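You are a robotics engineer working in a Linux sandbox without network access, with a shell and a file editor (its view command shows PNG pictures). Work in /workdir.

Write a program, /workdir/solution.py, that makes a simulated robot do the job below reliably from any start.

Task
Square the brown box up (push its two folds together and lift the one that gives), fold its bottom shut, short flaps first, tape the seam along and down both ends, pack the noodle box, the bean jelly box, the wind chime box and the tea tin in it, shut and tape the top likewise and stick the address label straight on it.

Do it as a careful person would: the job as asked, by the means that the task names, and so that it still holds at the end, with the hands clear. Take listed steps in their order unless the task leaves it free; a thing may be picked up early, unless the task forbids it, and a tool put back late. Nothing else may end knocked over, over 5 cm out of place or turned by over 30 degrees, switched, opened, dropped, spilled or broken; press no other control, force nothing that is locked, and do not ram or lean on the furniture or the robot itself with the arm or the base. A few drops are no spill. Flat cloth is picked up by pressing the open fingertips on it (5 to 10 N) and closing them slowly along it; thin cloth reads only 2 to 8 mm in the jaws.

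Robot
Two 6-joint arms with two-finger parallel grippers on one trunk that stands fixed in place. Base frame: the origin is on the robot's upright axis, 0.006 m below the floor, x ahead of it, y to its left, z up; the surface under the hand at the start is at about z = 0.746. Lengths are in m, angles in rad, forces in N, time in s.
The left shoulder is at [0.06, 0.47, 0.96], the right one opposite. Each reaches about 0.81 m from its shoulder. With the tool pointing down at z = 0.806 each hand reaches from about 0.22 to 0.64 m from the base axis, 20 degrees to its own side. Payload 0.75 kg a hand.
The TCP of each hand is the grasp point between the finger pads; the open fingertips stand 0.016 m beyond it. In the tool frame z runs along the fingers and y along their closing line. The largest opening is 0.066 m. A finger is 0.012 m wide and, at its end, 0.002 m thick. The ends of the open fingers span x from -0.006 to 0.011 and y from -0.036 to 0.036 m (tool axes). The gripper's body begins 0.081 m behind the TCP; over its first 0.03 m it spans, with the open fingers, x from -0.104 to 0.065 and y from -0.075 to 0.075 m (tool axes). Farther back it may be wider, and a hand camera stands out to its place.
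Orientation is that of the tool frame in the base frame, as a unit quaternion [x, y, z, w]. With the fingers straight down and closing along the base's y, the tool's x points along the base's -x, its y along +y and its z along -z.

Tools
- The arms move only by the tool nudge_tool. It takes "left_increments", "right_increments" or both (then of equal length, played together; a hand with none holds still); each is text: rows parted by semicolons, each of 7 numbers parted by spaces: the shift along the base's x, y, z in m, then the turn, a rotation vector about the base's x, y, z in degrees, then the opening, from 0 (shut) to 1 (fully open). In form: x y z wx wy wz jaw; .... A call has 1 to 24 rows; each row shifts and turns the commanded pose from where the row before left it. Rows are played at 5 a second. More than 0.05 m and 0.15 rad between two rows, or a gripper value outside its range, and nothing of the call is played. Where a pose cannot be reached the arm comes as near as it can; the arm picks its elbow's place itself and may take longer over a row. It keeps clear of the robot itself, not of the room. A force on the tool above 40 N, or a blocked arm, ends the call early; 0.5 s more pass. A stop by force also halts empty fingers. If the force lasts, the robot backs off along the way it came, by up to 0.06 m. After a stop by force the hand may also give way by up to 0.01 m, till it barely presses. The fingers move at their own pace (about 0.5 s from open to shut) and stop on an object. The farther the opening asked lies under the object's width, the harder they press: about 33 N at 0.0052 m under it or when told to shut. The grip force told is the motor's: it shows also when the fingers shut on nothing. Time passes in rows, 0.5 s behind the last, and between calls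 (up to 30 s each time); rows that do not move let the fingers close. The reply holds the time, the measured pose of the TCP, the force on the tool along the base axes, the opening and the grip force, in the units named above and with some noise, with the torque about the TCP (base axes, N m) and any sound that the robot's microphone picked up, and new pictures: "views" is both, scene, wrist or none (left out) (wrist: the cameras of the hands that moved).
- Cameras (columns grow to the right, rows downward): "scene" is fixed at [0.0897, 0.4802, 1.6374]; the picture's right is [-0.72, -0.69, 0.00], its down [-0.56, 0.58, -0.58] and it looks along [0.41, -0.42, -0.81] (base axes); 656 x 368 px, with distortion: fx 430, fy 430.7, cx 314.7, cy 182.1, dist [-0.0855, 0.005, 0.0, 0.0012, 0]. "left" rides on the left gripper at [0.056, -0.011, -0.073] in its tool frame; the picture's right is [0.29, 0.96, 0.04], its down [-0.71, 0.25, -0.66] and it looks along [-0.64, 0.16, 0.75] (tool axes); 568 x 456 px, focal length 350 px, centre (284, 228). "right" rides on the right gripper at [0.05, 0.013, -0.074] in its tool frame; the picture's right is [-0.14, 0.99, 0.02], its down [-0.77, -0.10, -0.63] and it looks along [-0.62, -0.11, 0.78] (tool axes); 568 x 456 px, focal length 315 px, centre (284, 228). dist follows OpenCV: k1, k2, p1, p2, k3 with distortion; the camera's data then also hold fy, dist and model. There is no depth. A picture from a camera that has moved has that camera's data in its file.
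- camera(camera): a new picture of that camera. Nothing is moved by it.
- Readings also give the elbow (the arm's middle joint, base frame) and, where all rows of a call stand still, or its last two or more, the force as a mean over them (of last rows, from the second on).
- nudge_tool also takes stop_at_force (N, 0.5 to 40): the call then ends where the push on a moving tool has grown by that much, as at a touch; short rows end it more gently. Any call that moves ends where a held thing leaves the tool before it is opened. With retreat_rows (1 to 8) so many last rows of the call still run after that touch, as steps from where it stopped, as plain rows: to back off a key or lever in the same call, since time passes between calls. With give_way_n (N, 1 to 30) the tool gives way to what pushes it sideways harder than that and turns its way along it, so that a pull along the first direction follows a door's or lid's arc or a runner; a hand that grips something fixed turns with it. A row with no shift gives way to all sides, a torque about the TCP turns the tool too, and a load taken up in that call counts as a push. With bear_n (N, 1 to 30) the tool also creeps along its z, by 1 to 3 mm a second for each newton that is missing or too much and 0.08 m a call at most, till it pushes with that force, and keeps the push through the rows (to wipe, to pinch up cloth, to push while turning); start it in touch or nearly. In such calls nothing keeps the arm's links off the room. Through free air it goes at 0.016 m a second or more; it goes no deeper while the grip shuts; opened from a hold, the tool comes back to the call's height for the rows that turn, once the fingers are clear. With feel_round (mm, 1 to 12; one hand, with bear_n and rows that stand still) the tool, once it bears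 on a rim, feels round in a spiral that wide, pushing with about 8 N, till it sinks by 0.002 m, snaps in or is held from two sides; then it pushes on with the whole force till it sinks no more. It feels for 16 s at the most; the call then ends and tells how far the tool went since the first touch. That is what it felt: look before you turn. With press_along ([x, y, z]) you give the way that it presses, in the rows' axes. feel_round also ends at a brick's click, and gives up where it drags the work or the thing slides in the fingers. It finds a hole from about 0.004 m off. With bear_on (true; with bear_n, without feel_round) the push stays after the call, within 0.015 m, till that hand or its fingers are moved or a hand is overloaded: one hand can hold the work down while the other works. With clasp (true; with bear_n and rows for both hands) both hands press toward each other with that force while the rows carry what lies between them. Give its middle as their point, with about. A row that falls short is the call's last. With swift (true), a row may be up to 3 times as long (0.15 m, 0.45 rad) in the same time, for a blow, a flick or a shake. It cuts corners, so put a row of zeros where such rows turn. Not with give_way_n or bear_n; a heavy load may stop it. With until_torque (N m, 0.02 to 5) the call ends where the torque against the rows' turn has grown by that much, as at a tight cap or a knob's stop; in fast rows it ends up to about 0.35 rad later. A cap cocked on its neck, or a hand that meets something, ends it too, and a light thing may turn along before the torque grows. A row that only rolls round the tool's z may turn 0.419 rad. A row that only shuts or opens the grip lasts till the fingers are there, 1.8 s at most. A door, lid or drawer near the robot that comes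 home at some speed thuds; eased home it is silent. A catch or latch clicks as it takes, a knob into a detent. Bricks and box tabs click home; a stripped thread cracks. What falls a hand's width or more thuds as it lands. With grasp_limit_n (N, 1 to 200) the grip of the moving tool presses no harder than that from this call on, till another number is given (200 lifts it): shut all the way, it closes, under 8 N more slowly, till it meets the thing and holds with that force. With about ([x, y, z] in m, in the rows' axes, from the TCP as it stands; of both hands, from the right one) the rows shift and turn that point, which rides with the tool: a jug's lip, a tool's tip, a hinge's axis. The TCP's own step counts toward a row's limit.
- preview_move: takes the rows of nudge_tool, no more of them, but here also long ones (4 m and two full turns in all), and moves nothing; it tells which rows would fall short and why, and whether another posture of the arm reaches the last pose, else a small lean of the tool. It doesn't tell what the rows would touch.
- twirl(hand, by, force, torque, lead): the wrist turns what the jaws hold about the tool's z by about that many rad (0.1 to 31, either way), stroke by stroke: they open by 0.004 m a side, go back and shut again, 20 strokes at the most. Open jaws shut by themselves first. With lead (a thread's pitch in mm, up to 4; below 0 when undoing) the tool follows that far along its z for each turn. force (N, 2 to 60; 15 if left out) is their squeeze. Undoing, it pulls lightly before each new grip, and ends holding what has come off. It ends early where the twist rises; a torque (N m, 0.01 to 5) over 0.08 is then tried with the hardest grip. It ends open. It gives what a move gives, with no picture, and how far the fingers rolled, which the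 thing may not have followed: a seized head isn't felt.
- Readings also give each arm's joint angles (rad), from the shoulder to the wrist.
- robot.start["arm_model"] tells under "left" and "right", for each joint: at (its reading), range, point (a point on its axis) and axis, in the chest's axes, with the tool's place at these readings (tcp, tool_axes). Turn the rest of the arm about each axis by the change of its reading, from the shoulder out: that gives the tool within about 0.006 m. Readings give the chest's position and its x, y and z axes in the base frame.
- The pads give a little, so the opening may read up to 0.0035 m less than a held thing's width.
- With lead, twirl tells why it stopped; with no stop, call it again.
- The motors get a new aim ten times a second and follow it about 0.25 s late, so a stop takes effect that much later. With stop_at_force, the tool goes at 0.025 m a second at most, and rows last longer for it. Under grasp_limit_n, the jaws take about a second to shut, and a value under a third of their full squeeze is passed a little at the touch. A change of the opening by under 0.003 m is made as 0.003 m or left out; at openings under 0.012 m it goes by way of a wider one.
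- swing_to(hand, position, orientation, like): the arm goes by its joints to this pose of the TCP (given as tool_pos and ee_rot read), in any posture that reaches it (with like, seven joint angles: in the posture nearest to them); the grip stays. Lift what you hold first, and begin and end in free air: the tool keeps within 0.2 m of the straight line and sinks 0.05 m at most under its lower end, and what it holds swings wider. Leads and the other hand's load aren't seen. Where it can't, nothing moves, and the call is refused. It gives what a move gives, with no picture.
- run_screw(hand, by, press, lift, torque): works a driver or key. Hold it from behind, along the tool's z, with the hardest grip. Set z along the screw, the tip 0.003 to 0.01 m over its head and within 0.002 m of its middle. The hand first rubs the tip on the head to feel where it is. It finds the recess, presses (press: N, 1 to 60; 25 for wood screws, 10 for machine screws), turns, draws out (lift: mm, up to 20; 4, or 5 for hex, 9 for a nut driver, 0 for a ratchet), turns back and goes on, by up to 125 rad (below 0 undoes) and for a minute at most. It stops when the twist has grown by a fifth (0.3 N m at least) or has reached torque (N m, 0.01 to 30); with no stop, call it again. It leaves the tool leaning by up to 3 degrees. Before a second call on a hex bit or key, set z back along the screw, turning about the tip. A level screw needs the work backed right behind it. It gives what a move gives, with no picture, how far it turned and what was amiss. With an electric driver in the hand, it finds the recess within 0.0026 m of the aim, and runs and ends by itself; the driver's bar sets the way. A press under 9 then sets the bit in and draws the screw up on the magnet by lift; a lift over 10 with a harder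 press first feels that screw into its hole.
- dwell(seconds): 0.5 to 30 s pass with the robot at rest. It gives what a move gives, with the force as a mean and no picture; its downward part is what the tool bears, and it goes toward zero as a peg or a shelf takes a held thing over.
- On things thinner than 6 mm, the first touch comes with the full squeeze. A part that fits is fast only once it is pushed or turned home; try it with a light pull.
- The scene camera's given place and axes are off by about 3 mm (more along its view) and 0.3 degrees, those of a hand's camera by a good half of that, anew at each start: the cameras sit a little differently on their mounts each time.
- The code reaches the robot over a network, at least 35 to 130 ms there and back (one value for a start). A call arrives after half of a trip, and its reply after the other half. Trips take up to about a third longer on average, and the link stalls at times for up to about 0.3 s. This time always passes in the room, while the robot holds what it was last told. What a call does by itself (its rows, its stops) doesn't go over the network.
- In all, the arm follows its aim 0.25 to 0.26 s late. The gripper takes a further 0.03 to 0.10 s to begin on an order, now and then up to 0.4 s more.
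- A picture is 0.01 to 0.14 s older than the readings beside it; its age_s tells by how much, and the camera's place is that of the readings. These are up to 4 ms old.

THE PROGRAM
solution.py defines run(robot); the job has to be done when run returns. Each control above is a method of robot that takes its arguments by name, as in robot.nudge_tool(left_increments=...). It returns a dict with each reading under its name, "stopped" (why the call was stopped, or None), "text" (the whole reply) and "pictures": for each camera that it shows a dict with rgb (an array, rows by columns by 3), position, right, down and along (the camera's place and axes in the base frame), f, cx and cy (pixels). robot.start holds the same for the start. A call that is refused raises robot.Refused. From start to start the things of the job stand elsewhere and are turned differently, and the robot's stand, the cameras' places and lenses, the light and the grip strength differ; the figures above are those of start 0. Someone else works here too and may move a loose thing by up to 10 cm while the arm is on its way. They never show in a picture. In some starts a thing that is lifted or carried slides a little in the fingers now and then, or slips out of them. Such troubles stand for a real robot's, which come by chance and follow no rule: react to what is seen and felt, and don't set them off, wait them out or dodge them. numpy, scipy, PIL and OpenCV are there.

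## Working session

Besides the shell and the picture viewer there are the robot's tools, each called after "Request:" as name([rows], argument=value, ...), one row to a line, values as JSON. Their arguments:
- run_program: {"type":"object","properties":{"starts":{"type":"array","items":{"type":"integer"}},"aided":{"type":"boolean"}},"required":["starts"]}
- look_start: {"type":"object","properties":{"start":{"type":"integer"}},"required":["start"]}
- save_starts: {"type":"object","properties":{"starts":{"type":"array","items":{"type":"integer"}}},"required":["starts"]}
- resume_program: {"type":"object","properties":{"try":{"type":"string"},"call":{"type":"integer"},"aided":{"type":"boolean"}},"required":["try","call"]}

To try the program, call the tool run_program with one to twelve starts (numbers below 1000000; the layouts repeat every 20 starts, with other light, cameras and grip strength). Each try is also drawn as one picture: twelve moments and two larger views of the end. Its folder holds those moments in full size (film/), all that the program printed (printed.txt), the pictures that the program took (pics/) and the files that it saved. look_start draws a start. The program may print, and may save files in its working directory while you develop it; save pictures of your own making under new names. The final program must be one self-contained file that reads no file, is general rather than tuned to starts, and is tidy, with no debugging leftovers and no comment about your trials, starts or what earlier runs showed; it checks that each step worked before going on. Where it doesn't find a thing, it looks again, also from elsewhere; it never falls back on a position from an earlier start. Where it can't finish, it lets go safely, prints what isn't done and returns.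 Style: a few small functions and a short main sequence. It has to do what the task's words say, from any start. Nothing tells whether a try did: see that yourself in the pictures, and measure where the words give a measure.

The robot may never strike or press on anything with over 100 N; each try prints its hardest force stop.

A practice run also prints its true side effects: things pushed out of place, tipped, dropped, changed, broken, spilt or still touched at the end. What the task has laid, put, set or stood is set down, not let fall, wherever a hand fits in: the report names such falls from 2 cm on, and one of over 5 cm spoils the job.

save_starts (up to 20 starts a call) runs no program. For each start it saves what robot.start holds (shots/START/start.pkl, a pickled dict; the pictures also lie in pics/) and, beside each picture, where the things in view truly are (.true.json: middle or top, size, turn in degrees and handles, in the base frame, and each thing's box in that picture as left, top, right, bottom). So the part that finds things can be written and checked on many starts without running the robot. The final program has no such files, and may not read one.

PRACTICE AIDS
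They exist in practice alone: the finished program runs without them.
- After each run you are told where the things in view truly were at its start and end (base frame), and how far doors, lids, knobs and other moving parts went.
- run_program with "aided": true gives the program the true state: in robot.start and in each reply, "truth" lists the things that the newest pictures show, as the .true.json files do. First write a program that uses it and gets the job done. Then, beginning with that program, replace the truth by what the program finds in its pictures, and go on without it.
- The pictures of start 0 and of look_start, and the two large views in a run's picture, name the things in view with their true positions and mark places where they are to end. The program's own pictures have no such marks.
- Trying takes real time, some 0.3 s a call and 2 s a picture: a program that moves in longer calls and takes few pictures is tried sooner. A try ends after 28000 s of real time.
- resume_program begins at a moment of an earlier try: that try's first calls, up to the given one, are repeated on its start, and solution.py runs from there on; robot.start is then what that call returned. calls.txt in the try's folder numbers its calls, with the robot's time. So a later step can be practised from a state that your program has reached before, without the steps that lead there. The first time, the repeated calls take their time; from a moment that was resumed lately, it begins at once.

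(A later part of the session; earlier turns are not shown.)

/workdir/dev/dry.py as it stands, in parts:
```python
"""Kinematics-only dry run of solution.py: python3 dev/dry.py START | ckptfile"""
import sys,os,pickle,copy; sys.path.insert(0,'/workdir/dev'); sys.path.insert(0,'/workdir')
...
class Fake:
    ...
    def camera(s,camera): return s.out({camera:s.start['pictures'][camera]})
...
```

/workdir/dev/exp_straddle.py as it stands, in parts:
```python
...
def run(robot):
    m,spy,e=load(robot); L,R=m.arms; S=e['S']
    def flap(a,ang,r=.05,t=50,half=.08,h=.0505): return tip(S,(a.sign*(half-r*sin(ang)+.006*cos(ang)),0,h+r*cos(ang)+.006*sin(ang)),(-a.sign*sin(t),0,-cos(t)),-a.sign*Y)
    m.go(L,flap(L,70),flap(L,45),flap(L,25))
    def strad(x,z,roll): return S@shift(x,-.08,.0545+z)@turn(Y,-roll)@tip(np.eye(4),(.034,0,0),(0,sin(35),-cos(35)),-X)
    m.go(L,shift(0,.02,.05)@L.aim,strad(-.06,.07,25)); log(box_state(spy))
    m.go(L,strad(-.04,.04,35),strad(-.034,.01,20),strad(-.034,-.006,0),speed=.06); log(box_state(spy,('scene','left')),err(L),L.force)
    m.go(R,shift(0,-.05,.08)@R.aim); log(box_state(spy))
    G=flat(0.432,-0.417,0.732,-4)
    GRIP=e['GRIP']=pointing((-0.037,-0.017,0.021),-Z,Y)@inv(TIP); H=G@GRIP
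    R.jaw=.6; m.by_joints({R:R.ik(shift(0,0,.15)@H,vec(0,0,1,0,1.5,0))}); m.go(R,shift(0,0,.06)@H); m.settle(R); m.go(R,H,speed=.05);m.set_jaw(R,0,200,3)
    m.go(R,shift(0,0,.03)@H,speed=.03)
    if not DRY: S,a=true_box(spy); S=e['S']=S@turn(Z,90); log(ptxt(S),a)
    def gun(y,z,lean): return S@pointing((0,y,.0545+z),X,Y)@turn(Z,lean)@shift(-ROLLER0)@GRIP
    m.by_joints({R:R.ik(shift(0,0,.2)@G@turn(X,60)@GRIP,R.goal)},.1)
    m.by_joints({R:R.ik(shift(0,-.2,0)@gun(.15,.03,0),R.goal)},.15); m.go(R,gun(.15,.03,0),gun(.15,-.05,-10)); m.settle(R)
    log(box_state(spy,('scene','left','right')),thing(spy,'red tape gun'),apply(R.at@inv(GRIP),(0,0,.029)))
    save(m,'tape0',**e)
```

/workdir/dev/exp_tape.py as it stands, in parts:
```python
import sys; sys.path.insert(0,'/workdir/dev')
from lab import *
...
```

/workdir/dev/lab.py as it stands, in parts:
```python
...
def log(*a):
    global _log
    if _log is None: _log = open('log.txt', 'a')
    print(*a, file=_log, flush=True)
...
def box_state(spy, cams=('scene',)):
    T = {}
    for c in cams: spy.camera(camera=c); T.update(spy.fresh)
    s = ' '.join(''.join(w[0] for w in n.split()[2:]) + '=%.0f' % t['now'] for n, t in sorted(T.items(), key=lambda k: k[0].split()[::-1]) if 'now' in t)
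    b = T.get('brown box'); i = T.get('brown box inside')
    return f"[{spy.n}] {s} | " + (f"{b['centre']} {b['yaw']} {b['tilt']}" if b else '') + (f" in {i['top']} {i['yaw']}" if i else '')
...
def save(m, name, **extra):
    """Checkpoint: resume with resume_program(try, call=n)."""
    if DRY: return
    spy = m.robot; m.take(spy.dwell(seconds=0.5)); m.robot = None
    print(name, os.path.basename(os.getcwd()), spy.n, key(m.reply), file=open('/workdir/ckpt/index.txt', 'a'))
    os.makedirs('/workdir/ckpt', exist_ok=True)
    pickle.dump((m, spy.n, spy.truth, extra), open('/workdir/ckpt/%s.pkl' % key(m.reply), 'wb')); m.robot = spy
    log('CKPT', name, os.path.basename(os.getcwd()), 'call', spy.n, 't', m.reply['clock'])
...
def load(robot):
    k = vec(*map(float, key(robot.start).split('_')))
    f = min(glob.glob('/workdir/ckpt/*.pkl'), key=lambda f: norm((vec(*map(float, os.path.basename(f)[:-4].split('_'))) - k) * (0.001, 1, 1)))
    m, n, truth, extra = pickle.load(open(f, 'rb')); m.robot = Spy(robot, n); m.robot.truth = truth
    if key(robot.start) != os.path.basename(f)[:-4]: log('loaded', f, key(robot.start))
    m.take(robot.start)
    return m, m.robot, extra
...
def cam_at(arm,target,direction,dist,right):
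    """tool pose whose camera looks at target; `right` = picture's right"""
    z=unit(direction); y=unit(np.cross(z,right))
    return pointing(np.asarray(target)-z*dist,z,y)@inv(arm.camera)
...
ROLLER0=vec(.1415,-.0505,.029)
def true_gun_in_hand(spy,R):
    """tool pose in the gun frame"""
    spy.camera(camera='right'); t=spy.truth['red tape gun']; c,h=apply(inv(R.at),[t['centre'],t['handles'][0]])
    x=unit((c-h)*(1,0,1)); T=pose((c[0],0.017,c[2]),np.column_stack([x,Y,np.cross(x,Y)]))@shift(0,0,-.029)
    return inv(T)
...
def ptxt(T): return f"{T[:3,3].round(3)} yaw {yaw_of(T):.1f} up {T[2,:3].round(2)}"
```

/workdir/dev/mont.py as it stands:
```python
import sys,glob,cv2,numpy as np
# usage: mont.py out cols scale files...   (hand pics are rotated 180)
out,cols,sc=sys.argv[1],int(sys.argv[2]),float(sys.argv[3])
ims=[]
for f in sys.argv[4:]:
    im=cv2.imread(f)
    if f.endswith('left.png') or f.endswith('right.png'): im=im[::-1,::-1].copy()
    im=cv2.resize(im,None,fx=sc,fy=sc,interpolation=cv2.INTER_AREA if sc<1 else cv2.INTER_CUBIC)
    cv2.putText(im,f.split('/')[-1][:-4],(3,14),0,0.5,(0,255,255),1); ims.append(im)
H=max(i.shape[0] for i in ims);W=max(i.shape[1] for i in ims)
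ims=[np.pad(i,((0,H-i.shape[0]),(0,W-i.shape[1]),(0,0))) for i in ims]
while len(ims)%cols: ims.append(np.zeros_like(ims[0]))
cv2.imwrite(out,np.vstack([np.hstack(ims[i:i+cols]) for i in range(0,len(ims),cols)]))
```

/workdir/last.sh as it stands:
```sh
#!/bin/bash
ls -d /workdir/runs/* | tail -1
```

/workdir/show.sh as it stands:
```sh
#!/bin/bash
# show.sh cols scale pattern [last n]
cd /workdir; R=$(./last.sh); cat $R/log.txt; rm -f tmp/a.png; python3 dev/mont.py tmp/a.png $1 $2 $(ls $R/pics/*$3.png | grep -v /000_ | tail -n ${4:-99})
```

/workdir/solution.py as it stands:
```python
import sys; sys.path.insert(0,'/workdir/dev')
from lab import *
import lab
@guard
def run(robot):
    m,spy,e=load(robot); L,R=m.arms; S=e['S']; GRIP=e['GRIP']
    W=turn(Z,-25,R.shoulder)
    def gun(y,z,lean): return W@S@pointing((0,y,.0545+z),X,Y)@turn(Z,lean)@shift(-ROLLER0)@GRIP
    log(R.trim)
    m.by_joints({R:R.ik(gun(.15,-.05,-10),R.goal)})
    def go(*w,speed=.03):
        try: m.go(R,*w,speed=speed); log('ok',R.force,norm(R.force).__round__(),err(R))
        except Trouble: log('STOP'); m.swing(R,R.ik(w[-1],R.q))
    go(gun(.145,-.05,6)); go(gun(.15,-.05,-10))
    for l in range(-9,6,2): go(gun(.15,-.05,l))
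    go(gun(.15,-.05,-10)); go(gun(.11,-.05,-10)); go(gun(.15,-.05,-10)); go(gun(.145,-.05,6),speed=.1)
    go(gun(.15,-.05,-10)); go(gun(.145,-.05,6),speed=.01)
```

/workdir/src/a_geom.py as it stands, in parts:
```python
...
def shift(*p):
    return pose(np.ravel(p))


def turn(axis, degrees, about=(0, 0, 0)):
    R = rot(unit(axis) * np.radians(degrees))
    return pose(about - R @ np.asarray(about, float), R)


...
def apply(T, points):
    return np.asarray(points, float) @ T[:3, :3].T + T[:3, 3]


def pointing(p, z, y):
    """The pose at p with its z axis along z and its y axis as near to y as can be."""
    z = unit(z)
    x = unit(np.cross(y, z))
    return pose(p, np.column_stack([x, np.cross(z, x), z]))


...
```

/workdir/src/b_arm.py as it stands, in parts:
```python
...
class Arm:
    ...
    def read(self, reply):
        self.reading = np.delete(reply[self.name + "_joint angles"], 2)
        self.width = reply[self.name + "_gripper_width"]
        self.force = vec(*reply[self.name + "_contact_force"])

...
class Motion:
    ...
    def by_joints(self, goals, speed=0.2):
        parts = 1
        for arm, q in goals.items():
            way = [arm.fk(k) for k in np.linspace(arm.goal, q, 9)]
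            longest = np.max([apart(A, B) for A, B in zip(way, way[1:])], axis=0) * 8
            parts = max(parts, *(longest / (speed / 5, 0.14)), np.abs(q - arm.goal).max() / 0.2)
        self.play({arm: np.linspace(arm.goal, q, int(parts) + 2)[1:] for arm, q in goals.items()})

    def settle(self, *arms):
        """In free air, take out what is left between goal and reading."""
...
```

```bash
cd /workdir && cut -c1-120 $(./last.sh)/log.txt
```

```text
loaded /workdir/ckpt/232.0_1.1663_1.5734.pkl 232.0_1.1665_1.5729
[ 0.001  0.007 -0.004 -0.011  0.001  0.009]
  # 153 nudge_tool ['stopped in row 5 (right hand): the force on the tool passed its limit at 40 N (the readings are fro
STOP
  # 154 swing_to ['stopped (right hand): the force on the tool passed its limit at 40 N (the readings are from after the
ok [-30.3   0.4   0.5] 30 [ 24.3  -7.5 -85.9]
ok [ 33.2   0.4 -13. ] 36 [  22.4   -9.6 -102.5]
  # 157 nudge_tool ['stopped in row 2 (right hand): the force on the tool passed its limit at 40 N (the readings are fro
STOP
  # 158 swing_to ['stopped (right hand): the force on the tool passed its limit at 40 N (the readings are from after the
ok [24.4  1.  -6.3] 25 [  17.8   -9.9 -135.6]
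ok [15.7 -0.5 -4.9] 16 [  18.5  -10.9 -133.4]
ok [21.9  0.5 -5.2] 23 [  18.    -9.6 -131.8]
ok [21.3  0.3 -3.9] 22 [  19.2  -11.2 -130.6]
ok [20.8 -0.3 -2.9] 21 [  19.5  -11.8 -129.5]
ok [19.1 -0.3 -1.7] 19 [  19.1  -10.8 -128.2]
ok [-32.7  -0.4   8.1] 34 [  15.1   -1.2 -131.7]
ok [22.9 -0.1 -7.7] 24 [  17.8  -11.5 -137.8]
ok [-33.6  -0.6   6.9] 34 [  15.1   -2.5 -137. ]
ok [18.   0.2 -1.9] 18 [  18.7  -10.4 -129.2]
ok [-32.6  -0.2   5. ] 33 [  15.6   -3.2 -137.6]
ok [18.8  1.5 -1.9] 19 [  16.8  -11.3 -129. ]
```

```bash
cd /workdir; python3 - <<'E'
s=open('dev/exp_straddle.py').read()
s=s[:s.index("    m.by_joints({R:R.ik(shift(0,-.2,0)")]
s+='''    m.by_joints({R:R.ik(shift(0,-.2,0)@gun(.14,.03,6),R.goal)},.15); m.go(R,gun(.14,.03,6),gun(.142,-.05,6)); m.settle(R)
    save(m,'tape0',**e)
    def rep(s,cams=('scene','left')):
        st=box_state(spy,cams); log(s,st,'roller',(apply(inv(S)@R.at@inv(GRIP),ROLLER0)*1000-(0,0,54.5)).round(),R.force,[n for n in spy.truth if 'tape' in n])
    def go(*w): m.go(R,*w,speed=.03)
    go(gun(.128,-.05,6)); rep('press')
    go(gun(.128,-.02,6)); rep('up')
    go(gun(.128,0,6),gun(.125,.006,6)); go(gun(.119,.008,6),gun(.10,.006,6)); rep('corner')
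    go(gun(.05,.006,6)); rep('top')
    go(gun(0,.006,6)); rep('mid')
    save(m,'tape1',**e)
'''
open('solution.py','w').write(s)
E
python3 dev/dry.py long
```

```text
dry ok t=45
```

Request:
resume_program(try="029_start7", call=126, aided=true)

```text
start 7: the program ran to its end; ended at 247 s after 41 calls; force stops 0; side effects: gift box back bottom is still touched; gift box front bottom is still touched; gift gun is still touched; picture: runs/038_start7/film.png
truly, at the start (base frame, m): brown box middle [0.408, 0.0, 0.734], turned -92.0 degrees; noodle box middle [0.359, 0.19, 0.747], turned -71.0 degrees; brown box inside top [0.363, 0.002, 0.815], turned -92.0 degrees; bean jelly box middle [0.491, 0.348, 0.746], turned 104.0 degrees; wind chime box middle [0.297, 0.438, 0.758], turned -158.0 degrees; tea tin middle [0.269, -0.338, 0.766], turned -99.0 degrees; address label middle [0.567, 0.223, 0.807], turned -92.0 degrees; brown box back wall middle [0.401, -0.16, 0.743], turned to 178.0 degrees (shut 90.0, open 0.0); brown box back top flap middle [0.493, -0.164, 0.743], turned to 0.0 degrees (shut 90.0, open 0.0); brown box back bottom flap middle [0.31, -0.156, 0.743], turned to 0.0 degrees (shut 90.0, open 0.0); brown box left wall middle [0.409, 0.035, 0.74], turned to 2.0 degrees (shut 90.0, open 0.0); brown box front top flap middle [0.499, -0.004, 0.734], turned to 0.0 degrees (shut 90.0, open 0.0); brown box front bottom flap middle [0.317, 0.003, 0.734], turned to 0.0 degrees (shut 90.0, open 0.0); brown box left top flap middle [0.497, 0.031, 0.74], turned to 0.0 degrees (shut 90.0, open 0.0); brown box left bottom flap middle [0.322, 0.038, 0.74], turned to 0.0 degrees (shut 90.0, open 0.0); red tape gun middle [0.432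, -0.417, 0.761], turned -4.0 degrees
truly, at the end (base frame, m): brown box middle [0.336, 0.075, 0.863], turned -178.0 degrees; noodle box middle [0.36, 0.189, 0.747], turned -71.0 degrees; brown box inside top [0.338, -0.006, 0.908], turned -178.0 degrees; bean jelly box middle [0.491, 0.348, 0.746], turned 104.0 degrees; wind chime box middle [0.297, 0.438, 0.758], turned -158.0 degrees; tea tin middle [0.269, -0.338, 0.766], turned -99.0 degrees; address label middle [0.567, 0.223, 0.807], turned -92.0 degrees; brown box right bottom flap middle [0.259, -0.01, 0.909], turned to 91.4 degrees (shut 90.0, open 0.0); red tape gun middle [0.374, -0.007, 1.075], turned 8.0 degrees; brown box right wall middle [0.218, -0.01, 0.863], turned to 87.6 degrees (shut 90.0, open 0.0); brown box back bottom flap middle [0.333, -0.048, 0.914], turned to 89.9 degrees (shut 90.0, open 0.0); brown box front bottom flap middle [0.337, 0.035, 0.914], turned to 90.3 degrees (shut 90.0, open 0.0); brown box back wall middle [0.334, -0.088, 0.863], turned to 92.4 degrees (shut 90.0, open 0.0); brown box right top flap middle [0.218, -0.01, 0.776], turned to 0.0 degrees (shut 90.0, open 0.0); brown box left bottom flap middle [0.411, -0.003, 0.909], turned to 91.8 degrees (shut 90.0, open 0.0); brown box left wall middle [0.452, -0.003, 0.863], turned to 87.6 degrees (shut 90.0, open 0.0)
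truly, parts that move: brown box back wall turns from 90 (shut) to 0 (open) degrees: 178 at the start, 92.4 to 178 on the way, 92.4 at the end; brown box back top flap turns from 90 (shut) to 0 (open) degrees: 0 at the start, 0 to 0 on the way, 0 at the end; brown box back bottom flap turns from 90 (shut) to 0 (open) degrees: 0 at the start, 0 to 89.9 on the way, 89.9 at the end; brown box left wall turns from 90 (shut) to 0 (open) degrees: 2 at the start, 2 to 87.6 on the way, 87.6 at the end; brown box front top flap turns from 90 (shut) to 0 (open) degrees: 0 at the start, 0 to 0 on the way, 0 at the end; brown box front bottom flap turns from 90 (shut) to 0 (open) degrees: 0 at the start, 0 to 90.3 on the way, 90.3 at the end; brown box left top flap turns from 90 (shut) to 0 (open) degrees: 0 at the start, 0 to 0 on the way, 0 at the end; brown box left bottom flap turns from 90 (shut) to 0 (open) degrees: 0 at the start, 0 to 91.8 on the way, 91.8 at the end
```

```bash
cd /workdir && ./show.sh 3 0.8 "" 6
```

```text
loaded /workdir/ckpt/196.5_1.3019_1.2239.pkl 196.5_1.3020_1.2234
[129] bbf=90 fbf=51 lbf=92 rbf=91 rtf=0 bw=92 rw=88 | [0.336, 0.074, 0.863] -178.0 90 in [0.338, -0.007, 0.908] -178.0
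[132] bbf=90 fbf=90 lbf=92 rbf=91 rtf=0 bw=92 lw=88 rw=88 | [0.336, 0.076, 0.863] -178.0 90 in [0.338, -0.006, 0.908] -178.0 [ 1.1 -1.4 11.3] [-3.4 14.9  7.2]
[134] bbf=89 fbf=90 lbf=92 rbf=91 rtf=0 bw=92 lw=88 rw=88 | [0.336, 0.076, 0.863] -178.0 90 in [0.338, -0.006, 0.908] -178.0
[ 0.335 -0.007  0.863] yaw -88.3 up [ 0. -0.  1.] 87.59999999999998
CKPT tape0 038_start7 call 150 t 232.9
press [153] bbf=89 fbf=90 lbf=92 rbf=91 rtf=0 bw=92 lw=88 rw=88 | [0.336, 0.075, 0.863] -178.0 90 in [0.338, -0.006, 0.908] -178.0 roller [  1. 129. -54.] [19.4 10.3 -8.7] ['red tape gun']
up [156] bbf=89 fbf=90 lbf=92 rbf=91 rtf=0 bw=92 lw=88 rw=88 | [0.336, 0.075, 0.863] -178.0 90 in [0.338, -0.006, 0.908] -178.0 roller [ -0. 128. -25.] [  1.2   0.4 -13.3] ['red tape gun']
  # 158 nudge_tool ['heard: rip']
corner [160] bbf=90 fbf=90 lbf=92 rbf=91 rtf=0 bw=92 lw=88 rw=88 | [0.336, 0.075, 0.863] -178.0 90 in [0.338, -0.006, 0.908] -178.0 roller [ -1. 104.  14.] [17.2  9.8 -3.3] ['red tape gun']
top [163] bbf=90 fbf=90 lbf=92 rbf=91 rtf=0 bw=92 lw=88 rw=88 | [0.336, 0.075, 0.863] -178.0 90 in [0.338, -0.006, 0.908] -178.0 roller [-2. 54. 14.] [15.6  9.2 -3.4] ['red tape gun']
  # 164 nudge_tool ['heard: snap, rip']
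mid [166] bbf=90 fbf=90 lbf=92 rbf=91 rtf=0 bw=92 lw=88 rw=88 | [0.336, 0.075, 0.863] -178.0 90 in [0.338, -0.006, 0.908] -178.0 roller [-2.  3. 14.] [13.3 10.1 -2.8] ['red tape gun']
CKPT tape1 038_start7 call 167 t 247.0
```

View /workdir/tmp/a.png

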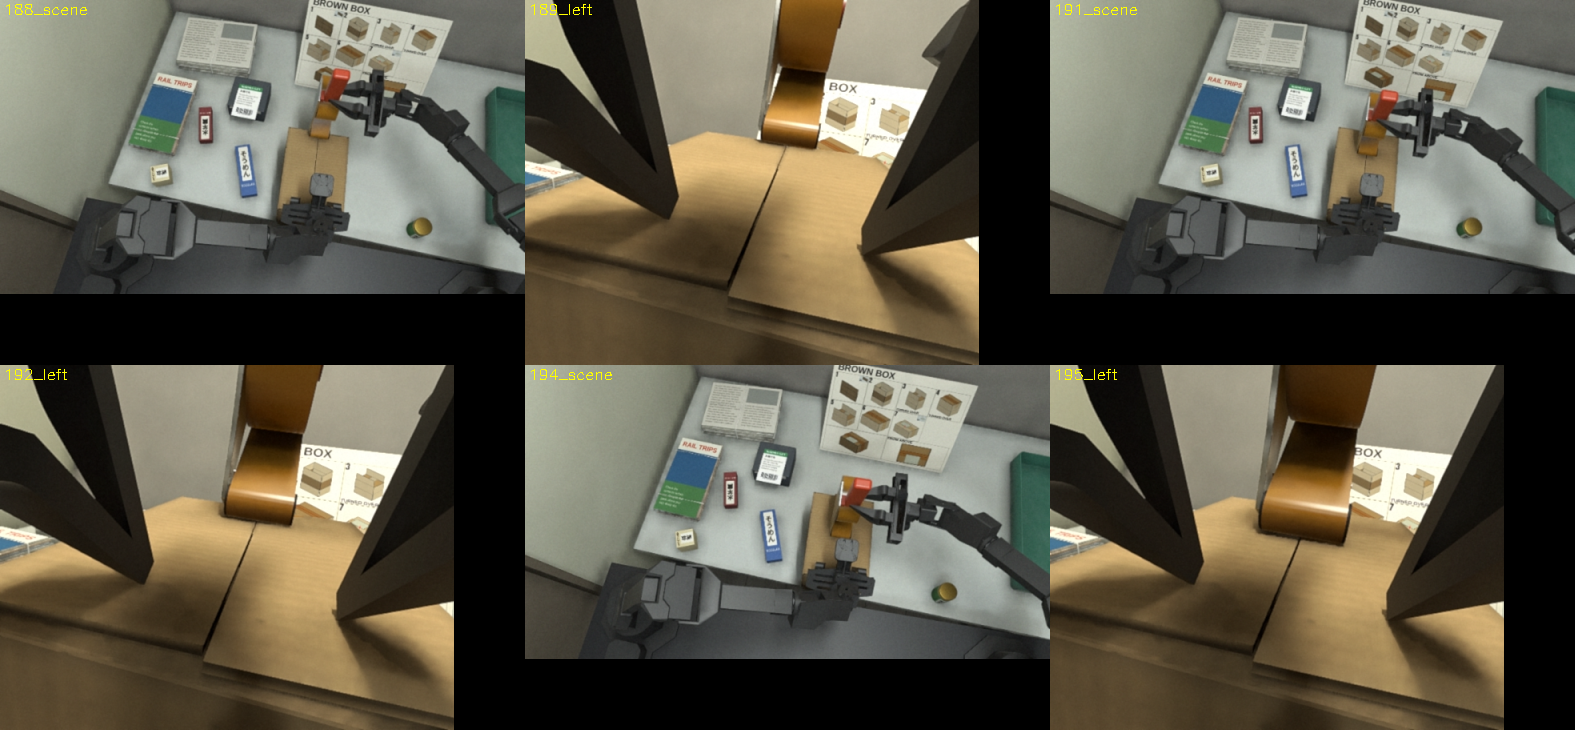

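```bash
cd /workdir && cp solution.py dev/exp_tape.py && cat > solution.py <<'E'
import sys; sys.path.insert(0,'/workdir/dev')
from lab import *
@guard
def run(robot):
    m,spy,e=load(robot); L,R=m.arms; S=e['S']; GRIP=e['GRIP']
    def gun(y,z,lean): return S@pointing((0,y,.0545+z),X,Y)@turn(Z,lean)@shift(-ROLLER0)@GRIP
    def rep(s,cams=('left',)):
        st=box_state(spy,cams); log(s,st[:30],'roller',(apply(inv(S)@R.at@inv(GRIP),ROLLER0)*1000-(0,0,54.5)).round(),R.force,[n for n in spy.truth if 'tape' in n])
    def go(*w): m.go(R,*w,speed=.03)
    log(ptxt(true_gun_in_hand(spy,R)@inv(GRIP)))
    for z in (.02,.04,.07): go(gun(0,z,6)); rep(z)
    for l in (20,30,40): go(gun(0.02,.07,l)); rep(l)
    spy.camera(camera='scene')
E
```

```text
(no output)
```

Request:
resume_program(try="038_start7", call=167, aided=true)

```text
start 7: the program ran to its end; ended at 259 s after 14 calls; force stops 0; side effects: gift box back bottom is still touched; gift box front bottom is still touched; gift gun is still touched; picture: runs/039_start7/film.png
truly, at the start (base frame, m): brown box middle [0.408, 0.0, 0.734], turned -92.0 degrees; noodle box middle [0.359, 0.19, 0.747], turned -71.0 degrees; brown box inside top [0.363, 0.002, 0.815], turned -92.0 degrees; bean jelly box middle [0.491, 0.348, 0.746], turned 104.0 degrees; wind chime box middle [0.297, 0.438, 0.758], turned -158.0 degrees; tea tin middle [0.269, -0.338, 0.766], turned -99.0 degrees; address label middle [0.567, 0.223, 0.807], turned -92.0 degrees; brown box back wall middle [0.401, -0.16, 0.743], turned to 178.0 degrees (shut 90.0, open 0.0); brown box back top flap middle [0.493, -0.164, 0.743], turned to 0.0 degrees (shut 90.0, open 0.0); brown box back bottom flap middle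 [0.31, -0.156, 0.743], turned to 0.0 degrees (shut 90.0, open 0.0); brown box left wall middle [0.409, 0.035, 0.74], turned to 2.0 degrees (shut 90.0, open 0.0); brown box front top flap middle [0.499, -0.004, 0.734], turned to 0.0 degrees (shut 90.0, open 0.0); brown box front bottom flap middle [0.317, 0.003, 0.734], turned to 0.0 degrees (shut 90.0, open 0.0); brown box left top flap middle [0.497, 0.031, 0.74], turned to 0.0 degrees (shut 90.0, open 0.0); brown box left bottom flap middle [0.322, 0.038, 0.74], turned to 0.0 degrees (shut 90.0, open 0.0); red tape gun middle [0.432, -0.417, 0.761], turned -4.0 degrees
truly, at the end (base frame, m): brown box middle [0.336, 0.075, 0.863], turned -178.0 degrees; noodle box middle [0.36, 0.189, 0.747], turned -71.0 degrees; brown box inside top [0.338, -0.006, 0.908], turned -178.0 degrees; bean jelly box middle [0.491, 0.348, 0.746], turned 104.0 degrees; wind chime box middle [0.297, 0.438, 0.758], turned -158.0 degrees; tea tin middle [0.269, -0.338, 0.766], turned -99.0 degrees; address label middle [0.567, 0.223, 0.807], turned -92.0 degrees; brown box right bottom flap middle [0.259, -0.01, 0.909], turned to 91.4 degrees (shut 90.0, open 0.0); red tape gun middle [0.308, -0.009, 1.125], turned 1.0 degrees; brown box right wall middle [0.218, -0.01, 0.863], turned to 87.6 degrees (shut 90.0, open 0.0); brown box back bottom flap middle [0.333, -0.048, 0.914], turned to 89.8 degrees (shut 90.0, open 0.0); brown box front bottom flap middle [0.337, 0.035, 0.914], turned to 90.3 degrees (shut 90.0, open 0.0); brown box back wall middle [0.334, -0.088, 0.863], turned to 92.4 degrees (shut 90.0, open 0.0); brown box right top flap middle [0.218, -0.01, 0.776], turned to 0.0 degrees (shut 90.0, open 0.0); brown box left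 bottom flap middle [0.411, -0.003, 0.909], turned to 91.8 degrees (shut 90.0, open 0.0); brown box left wall middle [0.452, -0.003, 0.863], turned to 87.6 degrees (shut 90.0, open 0.0)
truly, parts that move: brown box back wall turns from 90 (shut) to 0 (open) degrees: 178 at the start, 92.4 to 178 on the way, 92.4 at the end; brown box back top flap turns from 90 (shut) to 0 (open) degrees: 0 at the start, 0 to 0 on the way, 0 at the end; brown box back bottom flap turns from 90 (shut) to 0 (open) degrees: 0 at the start, 0 to 89.9 on the way, 89.8 at the end; brown box left wall turns from 90 (shut) to 0 (open) degrees: 2 at the start, 2 to 87.6 on the way, 87.6 at the end; brown box front top flap turns from 90 (shut) to 0 (open) degrees: 0 at the start, 0 to 0 on the way, 0 at the end; brown box front bottom flap turns from 90 (shut) to 0 (open) degrees: 0 at the start, 0 to 90.3 on the way, 90.3 at the end; brown box left top flap turns from 90 (shut) to 0 (open) degrees: 0 at the start, 0 to 0 on the way, 0 at the end; brown box left bottom flap turns from 90 (shut) to 0 (open) degrees: 0 at the start, 0 to 91.8 on the way, 91.8 at the end
```

```bash
cd /workdir && ./show.sh 3 0.8 "" 6
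```

```text
loaded /workdir/ckpt/247.0_1.1661_1.4453.pkl 247.0_1.1663_1.4451
[-0.003  0.    -0.001] yaw 0.0 up [-0.  0.  1.]
0.02 [170] bbf=90 fbf=90 lbf=92 rbf roller [ 2.  0. 17.] [  0.8   0.  -13.6] ['red tape gun']
0.04 [172] bbf=90 fbf=90 lbf=92 rbf roller [ 2.  0. 37.] [  2.3  -0.5 -13.7] ['red tape gun']
0.07 [174] bbf=90 fbf=90 lbf=92 rbf roller [ 1. -0. 67.] [  1.4  -0.3 -11.9] ['red tape gun']
20 [176] bbf=90 fbf=90 lbf=92 rbf roller [ 1. 22. 69.] [13.7 11.6 -3.8] ['red tape gun']
30 [178] bbf=90 fbf=90 lbf=92 rbf roller [ 0. 21. 69.] [12.  11.2 -4.2] ['red tape gun']
40 [180] bbf=90 fbf=90 lbf=92 rbf roller [ 1. 22. 69.] [11.8 11.6 -5.1] ['red tape gun']
```

View /workdir/tmp/a.png

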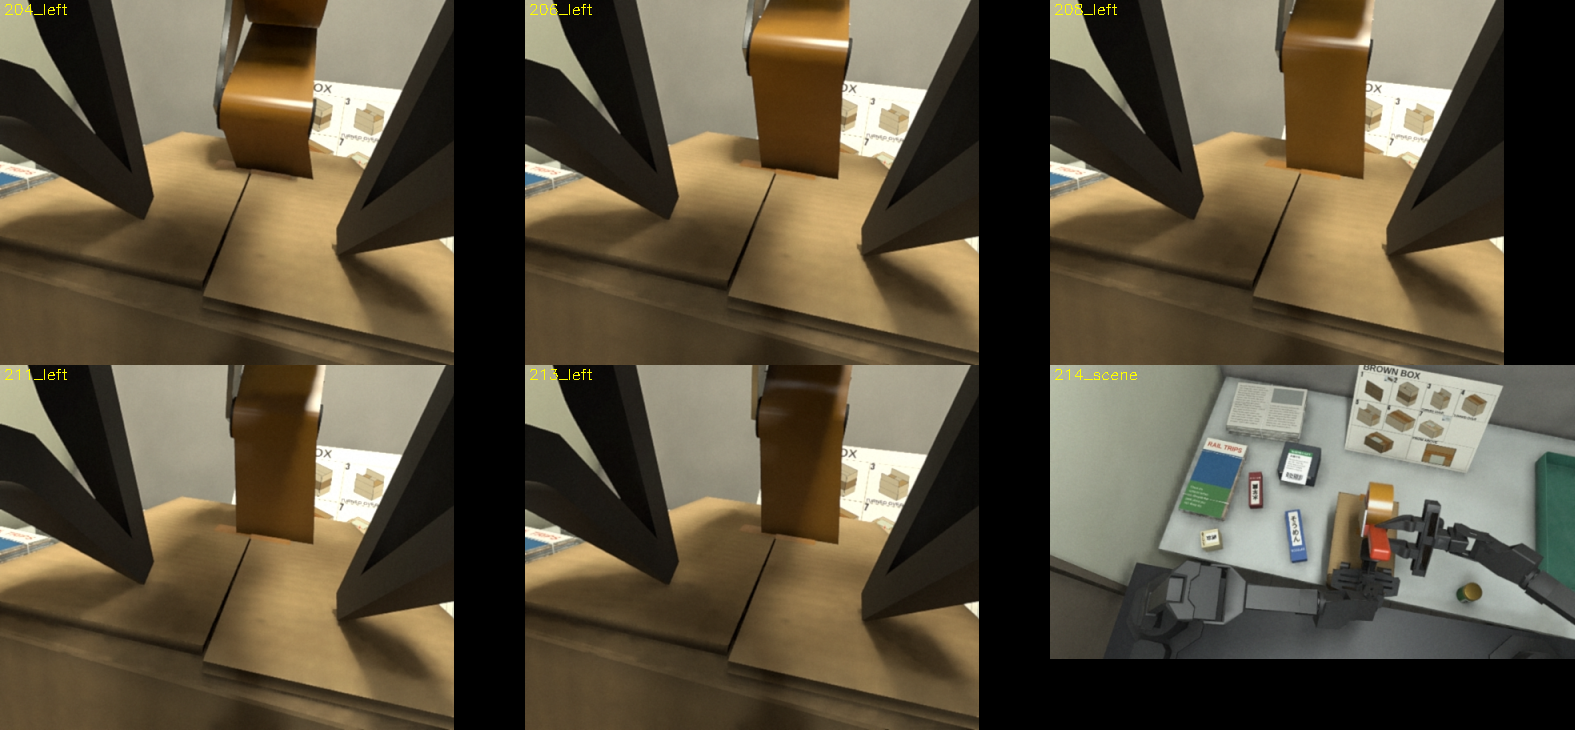

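```bash
cd /workdir && cat > solution.py <<'E'
import sys; sys.path.insert(0,'/workdir/dev')
from lab import *
@guard
def run(robot):
    m,spy,e=load(robot); L,R=m.arms; S=e['S']; GRIP=e['GRIP']
    def gun(y,z,lean): return S@pointing((0,y,.0545+z),X,Y)@turn(Z,lean)@shift(-ROLLER0)@GRIP
    def rep(s,cams=('left',)):
        st=box_state(spy,cams); log(s,st[:30],'roller',(apply(inv(S)@R.at@inv(GRIP),ROLLER0)*1000-(0,0,54.5)).round(),R.force,[n for n in spy.truth if 'tape' in n])
    def go(*w): m.go(R,*w,speed=.03)
    m.go(L,shift(-.02,0,.06)@L.aim,shift(-.02,.15,.08)@L.aim)
    m.by_joints({L:L.ik(cam_at(L,apply(S,(0,.04,.06)),(0.1,-1,-.7),.24,-X),L.goal)}); rep('free')
    go(gun(-.05,.006,6)); rep(-50)
    go(gun(-.10,.006,20)); rep(-100)
    go(gun(-.13,.006,30)); rep(-130)
    go(gun(-.16,.01,30)); rep(-160)
    save(m,'tape2',**e)
    spy.camera(camera='scene')
E
python3 dev/dry.py tape1
```

```text
dry ok t=19
```

Request:
resume_program(try="038_start7", call=167, aided=true)

```text
start 7: the program ran to its end; ended at 268 s after 13 calls; force stops 0; side effects: gift gun is still touched; picture: runs/040_start7/film.png
truly, at the start (base frame, m): brown box middle [0.408, 0.0, 0.734], turned -92.0 degrees; noodle box middle [0.359, 0.19, 0.747], turned -71.0 degrees; brown box inside top [0.363, 0.002, 0.815], turned -92.0 degrees; bean jelly box middle [0.491, 0.348, 0.746], turned 104.0 degrees; wind chime box middle [0.297, 0.438, 0.758], turned -158.0 degrees; tea tin middle [0.269, -0.338, 0.766], turned -99.0 degrees; address label middle [0.567, 0.223, 0.807], turned -92.0 degrees; brown box back wall middle [0.401, -0.16, 0.743], turned to 178.0 degrees (shut 90.0, open 0.0); brown box back top flap middle [0.493, -0.164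, 0.743], turned to 0.0 degrees (shut 90.0, open 0.0); brown box back bottom flap middle [0.31, -0.156, 0.743], turned to 0.0 degrees (shut 90.0, open 0.0); brown box left wall middle [0.409, 0.035, 0.74], turned to 2.0 degrees (shut 90.0, open 0.0); brown box front top flap middle [0.499, -0.004, 0.734], turned to 0.0 degrees (shut 90.0, open 0.0); brown box front bottom flap middle [0.317, 0.003, 0.734], turned to 0.0 degrees (shut 90.0, open 0.0); brown box left top flap middle [0.497, 0.031, 0.74], turned to 0.0 degrees (shut 90.0, open 0.0); brown box left bottom flap middle [0.322, 0.038, 0.74], turned to 0.0 degrees (shut 90.0, open 0.0); red tape gun middle [0.432, -0.417, 0.761], turned -4.0 degrees
truly, at the end (base frame, m): brown box middle [0.337, 0.075, 0.863], turned -178.0 degrees; noodle box middle [0.36, 0.189, 0.747], turned -71.0 degrees; brown box inside top [0.339, -0.007, 0.908], turned -178.0 degrees; bean jelly box middle [0.491, 0.348, 0.746], turned 104.0 degrees; wind chime box middle [0.297, 0.438, 0.758], turned -158.0 degrees; tea tin middle [0.269, -0.338, 0.766], turned -99.0 degrees; address label middle [0.567, 0.223, 0.807], turned -92.0 degrees; red tape gun middle [0.153, -0.015, 1.07], turned 0.0 degrees; brown box front bottom flap middle [0.338, 0.034, 0.914], turned to 89.6 degrees (shut 90.0, open 0.0); brown box left bottom flap middle [0.412, -0.003, 0.909], turned to 91.8 degrees (shut 90.0, open 0.0); brown box back bottom flap middle [0.334, -0.048, 0.914], turned to 89.9 degrees (shut 90.0, open 0.0); brown box right bottom flap middle [0.26, -0.011, 0.909], turned to 91.4 degrees (shut 90.0, open 0.0); brown box left wall middle [0.453, -0.003, 0.863], turned to 87.6 degrees (shut 90.0, open 0.0); brown box front top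 flap middle [0.337, 0.074, 0.772], turned to 1.5 degrees (shut 90.0, open 0.0); brown box right wall middle [0.219, -0.01, 0.863], turned to 87.6 degrees (shut 90.0, open 0.0); brown box back wall middle [0.335, -0.089, 0.863], turned to 92.4 degrees (shut 90.0, open 0.0)
truly, parts that move: brown box back wall turns from 90 (shut) to 0 (open) degrees: 178 at the start, 92.4 to 178 on the way, 92.4 at the end; brown box back top flap turns from 90 (shut) to 0 (open) degrees: 0 at the start, 0 to 0 on the way, 0 at the end; brown box back bottom flap turns from 90 (shut) to 0 (open) degrees: 0 at the start, 0 to 89.9 on the way, 89.9 at the end; brown box left wall turns from 90 (shut) to 0 (open) degrees: 2 at the start, 2 to 87.6 on the way, 87.6 at the end; brown box front top flap turns from 90 (shut) to 0 (open) degrees: 0 at the start, 0 to 2.3 on the way, 1.5 at the end; brown box front bottom flap turns from 90 (shut) to 0 (open) degrees: 0 at the start, 0 to 90.3 on the way, 89.6 at the end; brown box left top flap turns from 90 (shut) to 0 (open) degrees: 0 at the start, 0 to 0 on the way, 0 at the end; brown box left bottom flap turns from 90 (shut) to 0 (open) degrees: 0 at the start, 0 to 91.8 on the way, 91.8 at the end
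```

```bash
cd /workdir && ./show.sh 3 0.9 "" 6
```

```text
loaded /workdir/ckpt/247.0_1.1661_1.4453.pkl 247.0_1.1663_1.4451
free [170] bbf=90 fbf=90 lbf=92 rbf roller [-2.  4. 14.] [11.8  9.6 -2.4] ['red tape gun']
  # 171 nudge_tool ['heard: rip, rip']
-50 [172] bbf=90 fbf=90 lbf=92 rbf roller [ -1. -45.  15.] [11.7  8.9 -2. ] ['red tape gun']
  # 173 nudge_tool ['heard: rip, rip']
-100 [174] bbf=90 fbf=90 lbf=92 rbf roller [ -0. -95.  14.] [ 8.5 11.1 -3.2] ['red tape gun']
  # 175 nudge_tool ['heard: rip']
-130 [176] bbf=90 fbf=90 lbf=92 rbf roller [   2. -129.    7.] [ 6.  12.7 -7.8] ['red tape gun']
-160 [178] bbf=90 fbf=90 lbf=92 rbf roller [   3. -159.    9.] [ 5.6 14.1 -8.3] ['red tape gun']
CKPT tape2 040_start7 call 179 t 267.9
```

View /workdir/tmp/a.png

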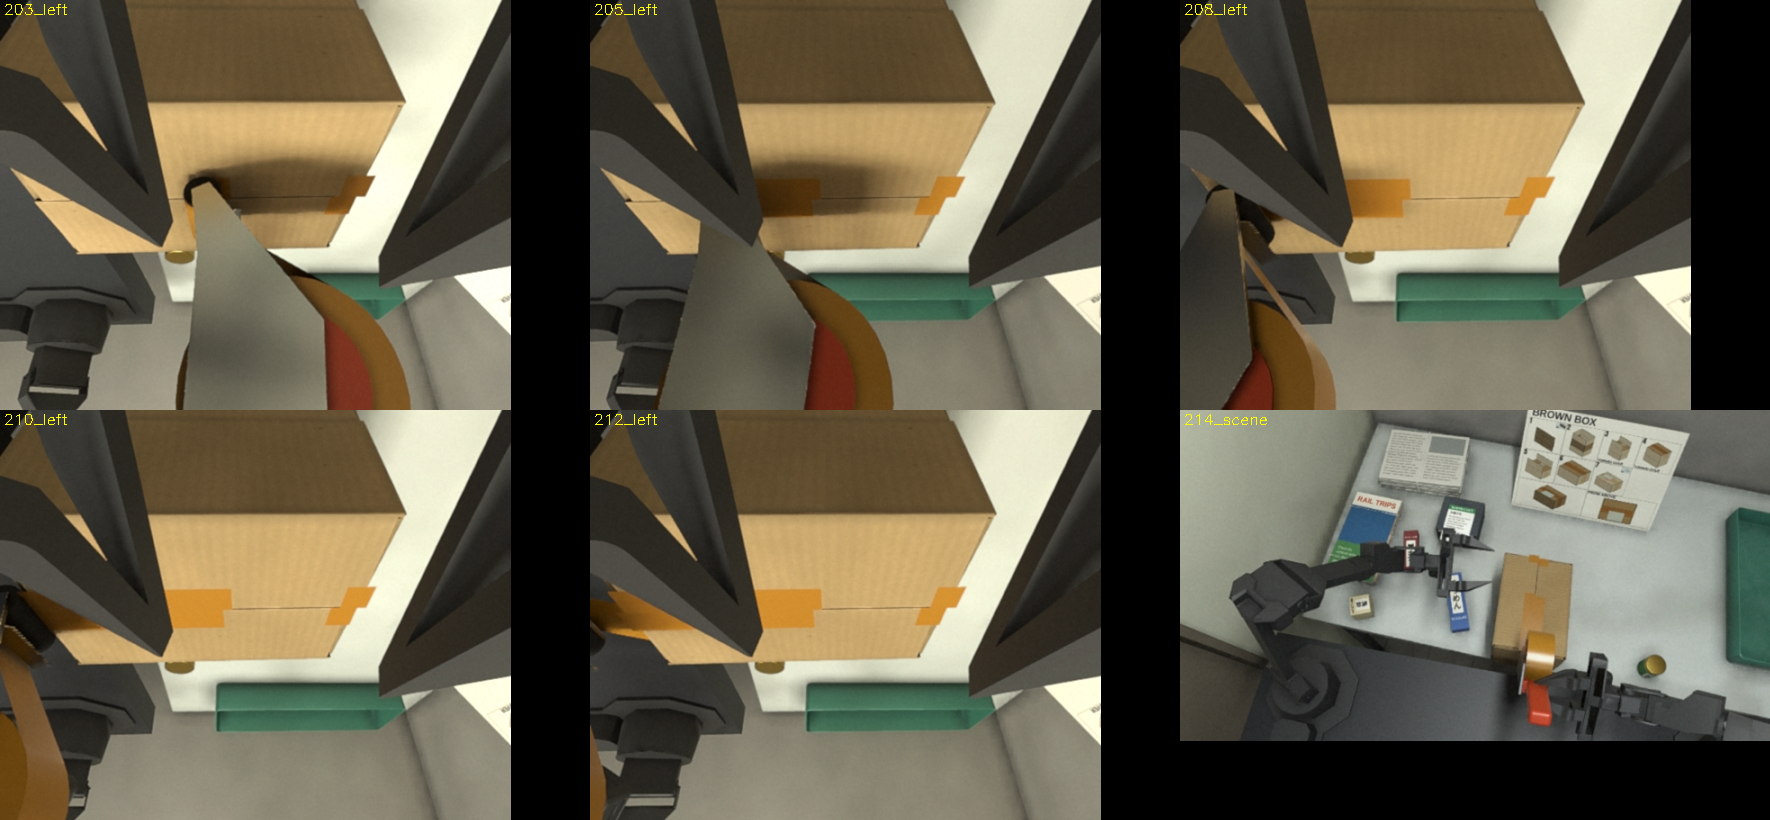

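```bash
cd /workdir; cat > solution.py <<'E'
import sys; sys.path.insert(0,'/workdir/dev')
from lab import *
@guard
def run(robot):
    m,spy,e=load(robot); L,R=m.arms; S=e['S']; GRIP=e['GRIP']
    def gun(y,z,lean): return S@pointing((0,y,.0545+z),X,Y)@turn(Z,lean)@shift(-ROLLER0)@GRIP
    def rep(s,cams=('left',)):
        st=box_state(spy,cams); log(s,st[:6],st.split('|')[1][:30],'roller',(apply(inv(S)@R.at@inv(GRIP),ROLLER0)*1000-(0,0,54.5)).round(),R.force)
    def go(*w): m.go(R,*w,speed=.03)
    m.by_joints({L:L.ik(cam_at(L,apply(S,(0,-.13,.04)),(0.25,-1,-.15),.22,X),L.goal)})
    go(gun(-.15,0,50),gun(-.145,-.03,50)); rep(0)
    go(gun(-.145,-.045,50)); rep(50)
    for l in (40,30,20,10): go(gun(-.145,-.045,l)); rep(l)
    for y in (-.16,-.19,-.22): go(gun(y,-.03,10)); rep(y)
E
python3 dev/dry.py tape2
```

```text
dry ok t=22
```

Request:
resume_program(try="040_start7", call=179, aided=true)

```text
start 7: the program ran to its end; ended at 292 s after 19 calls; force stops 0; side effects: gift gun is still touched; picture: runs/041_start7/film.png
truly, at the start (base frame, m): brown box middle [0.408, 0.0, 0.734], turned -92.0 degrees; noodle box middle [0.359, 0.19, 0.747], turned -71.0 degrees; brown box inside top [0.363, 0.002, 0.815], turned -92.0 degrees; bean jelly box middle [0.491, 0.348, 0.746], turned 104.0 degrees; wind chime box middle [0.297, 0.438, 0.758], turned -158.0 degrees; tea tin middle [0.269, -0.338, 0.766], turned -99.0 degrees; address label middle [0.567, 0.223, 0.807], turned -92.0 degrees; brown box back wall middle [0.401, -0.16, 0.743], turned to 178.0 degrees (shut 90.0, open 0.0); brown box back top flap middle [0.493, -0.164, 0.743], turned to 0.0 degrees (shut 90.0, open 0.0); brown box back bottom flap middle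 [0.31, -0.156, 0.743], turned to 0.0 degrees (shut 90.0, open 0.0); brown box left wall middle [0.409, 0.035, 0.74], turned to 2.0 degrees (shut 90.0, open 0.0); brown box front top flap middle [0.499, -0.004, 0.734], turned to 0.0 degrees (shut 90.0, open 0.0); brown box front bottom flap middle [0.317, 0.003, 0.734], turned to 0.0 degrees (shut 90.0, open 0.0); brown box left top flap middle [0.497, 0.031, 0.74], turned to 0.0 degrees (shut 90.0, open 0.0); brown box left bottom flap middle [0.322, 0.038, 0.74], turned to 0.0 degrees (shut 90.0, open 0.0); red tape gun middle [0.432, -0.417, 0.761], turned -4.0 degrees
truly, at the end (base frame, m): brown box middle [0.351, 0.075, 0.863], turned -178.0 degrees; noodle box middle [0.36, 0.189, 0.747], turned -71.0 degrees; brown box inside top [0.353, -0.006, 0.908], turned -178.0 degrees; bean jelly box middle [0.491, 0.348, 0.746], turned 104.0 degrees; wind chime box middle [0.297, 0.438, 0.758], turned -158.0 degrees; tea tin middle [0.269, -0.338, 0.766], turned -99.0 degrees; address label middle [0.567, 0.223, 0.807], turned -92.0 degrees; red tape gun middle [0.144, -0.015, 1.03], turned -2.0 degrees; brown box right wall middle [0.233, -0.01, 0.863], turned to 87.6 degrees (shut 90.0, open 0.0); brown box right bottom flap middle [0.274, -0.01, 0.909], turned to 91.3 degrees (shut 90.0, open 0.0); brown box right top flap middle [0.233, -0.01, 0.776], turned to 0.0 degrees (shut 90.0, open 0.0); brown box front bottom flap middle [0.352, 0.035, 0.914], turned to 89.6 degrees (shut 90.0, open 0.0); brown box front top flap middle [0.351, 0.074, 0.772], turned to 1.5 degrees (shut 90.0, open 0.0); brown box back bottom flap middle [0.348, -0.048, 0.914], turned to 89.9 degrees (shut 90.0, open 0.0); brown box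 back wall middle [0.349, -0.088, 0.863], turned to 92.4 degrees (shut 90.0, open 0.0); brown box left bottom flap middle [0.426, -0.003, 0.909], turned to 91.7 degrees (shut 90.0, open 0.0)
truly, parts that move: brown box back wall turns from 90 (shut) to 0 (open) degrees: 178 at the start, 92.4 to 178 on the way, 92.4 at the end; brown box back top flap turns from 90 (shut) to 0 (open) degrees: 0 at the start, 0 to 0 on the way, 0 at the end; brown box back bottom flap turns from 90 (shut) to 0 (open) degrees: 0 at the start, 0 to 89.9 on the way, 89.9 at the end; brown box left wall turns from 90 (shut) to 0 (open) degrees: 2 at the start, 2 to 87.6 on the way, 87.6 at the end; brown box front top flap turns from 90 (shut) to 0 (open) degrees: 0 at the start, 0 to 1.5 on the way, 1.5 at the end; brown box front bottom flap turns from 90 (shut) to 0 (open) degrees: 0 at the start, 0 to 90.3 on the way, 89.6 at the end; brown box left top flap turns from 90 (shut) to 0 (open) degrees: 0 at the start, 0 to 0 on the way, 0 at the end; brown box left bottom flap turns from 90 (shut) to 0 (open) degrees: 0 at the start, 0 to 91.8 on the way, 91.7 at the end
```

```bash
cd /workdir && ./show.sh 5 0.6 "" 9
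```

```text
loaded /workdir/ckpt/267.9_1.4888_1.1938.pkl 267.9_1.4892_1.1934
0 [182]   [0.337, 0.075, 0.863] -178.0  roller [   4. -143.  -30.] [-2.   2.8  4.4]
50 [184]   [0.337, 0.075, 0.863] -178.0  roller [   4. -144.  -45.] [-1.   2.3  3.6]
40 [186]   [0.337, 0.075, 0.863] -178.0  roller [   4. -144.  -47.] [ -1.4   1.5 -17.4]
30 [188]   [0.337, 0.075, 0.863] -178.0  roller [   5. -144.  -47.] [ -0.5   1.2 -13.2]
20 [190]   [0.337, 0.075, 0.863] -178.0  roller [   3. -145.  -44.] [ -6.2 -10.2  -0.1]
10 [192]   [0.351, 0.075, 0.863] -178.0  roller [   3. -145.  -43.] [-7.9 -8.9 -0.4]
-0.16 [194]   [0.351, 0.075, 0.863] -178.0  roller [   1. -159.  -29.] [ 8.7 11.9 -9.8]
-0.19 [196]   [0.351, 0.075, 0.863] -178.0  roller [   2. -187.  -29.] [  7.1  12.1 -10.2]
  # 197 nudge_tool ['heard: snap']
-0.22 [198]   [0.351, 0.075, 0.863] -178.0  roller [   2. -218.  -30.] [  5.1  13.2 -10.2]
```

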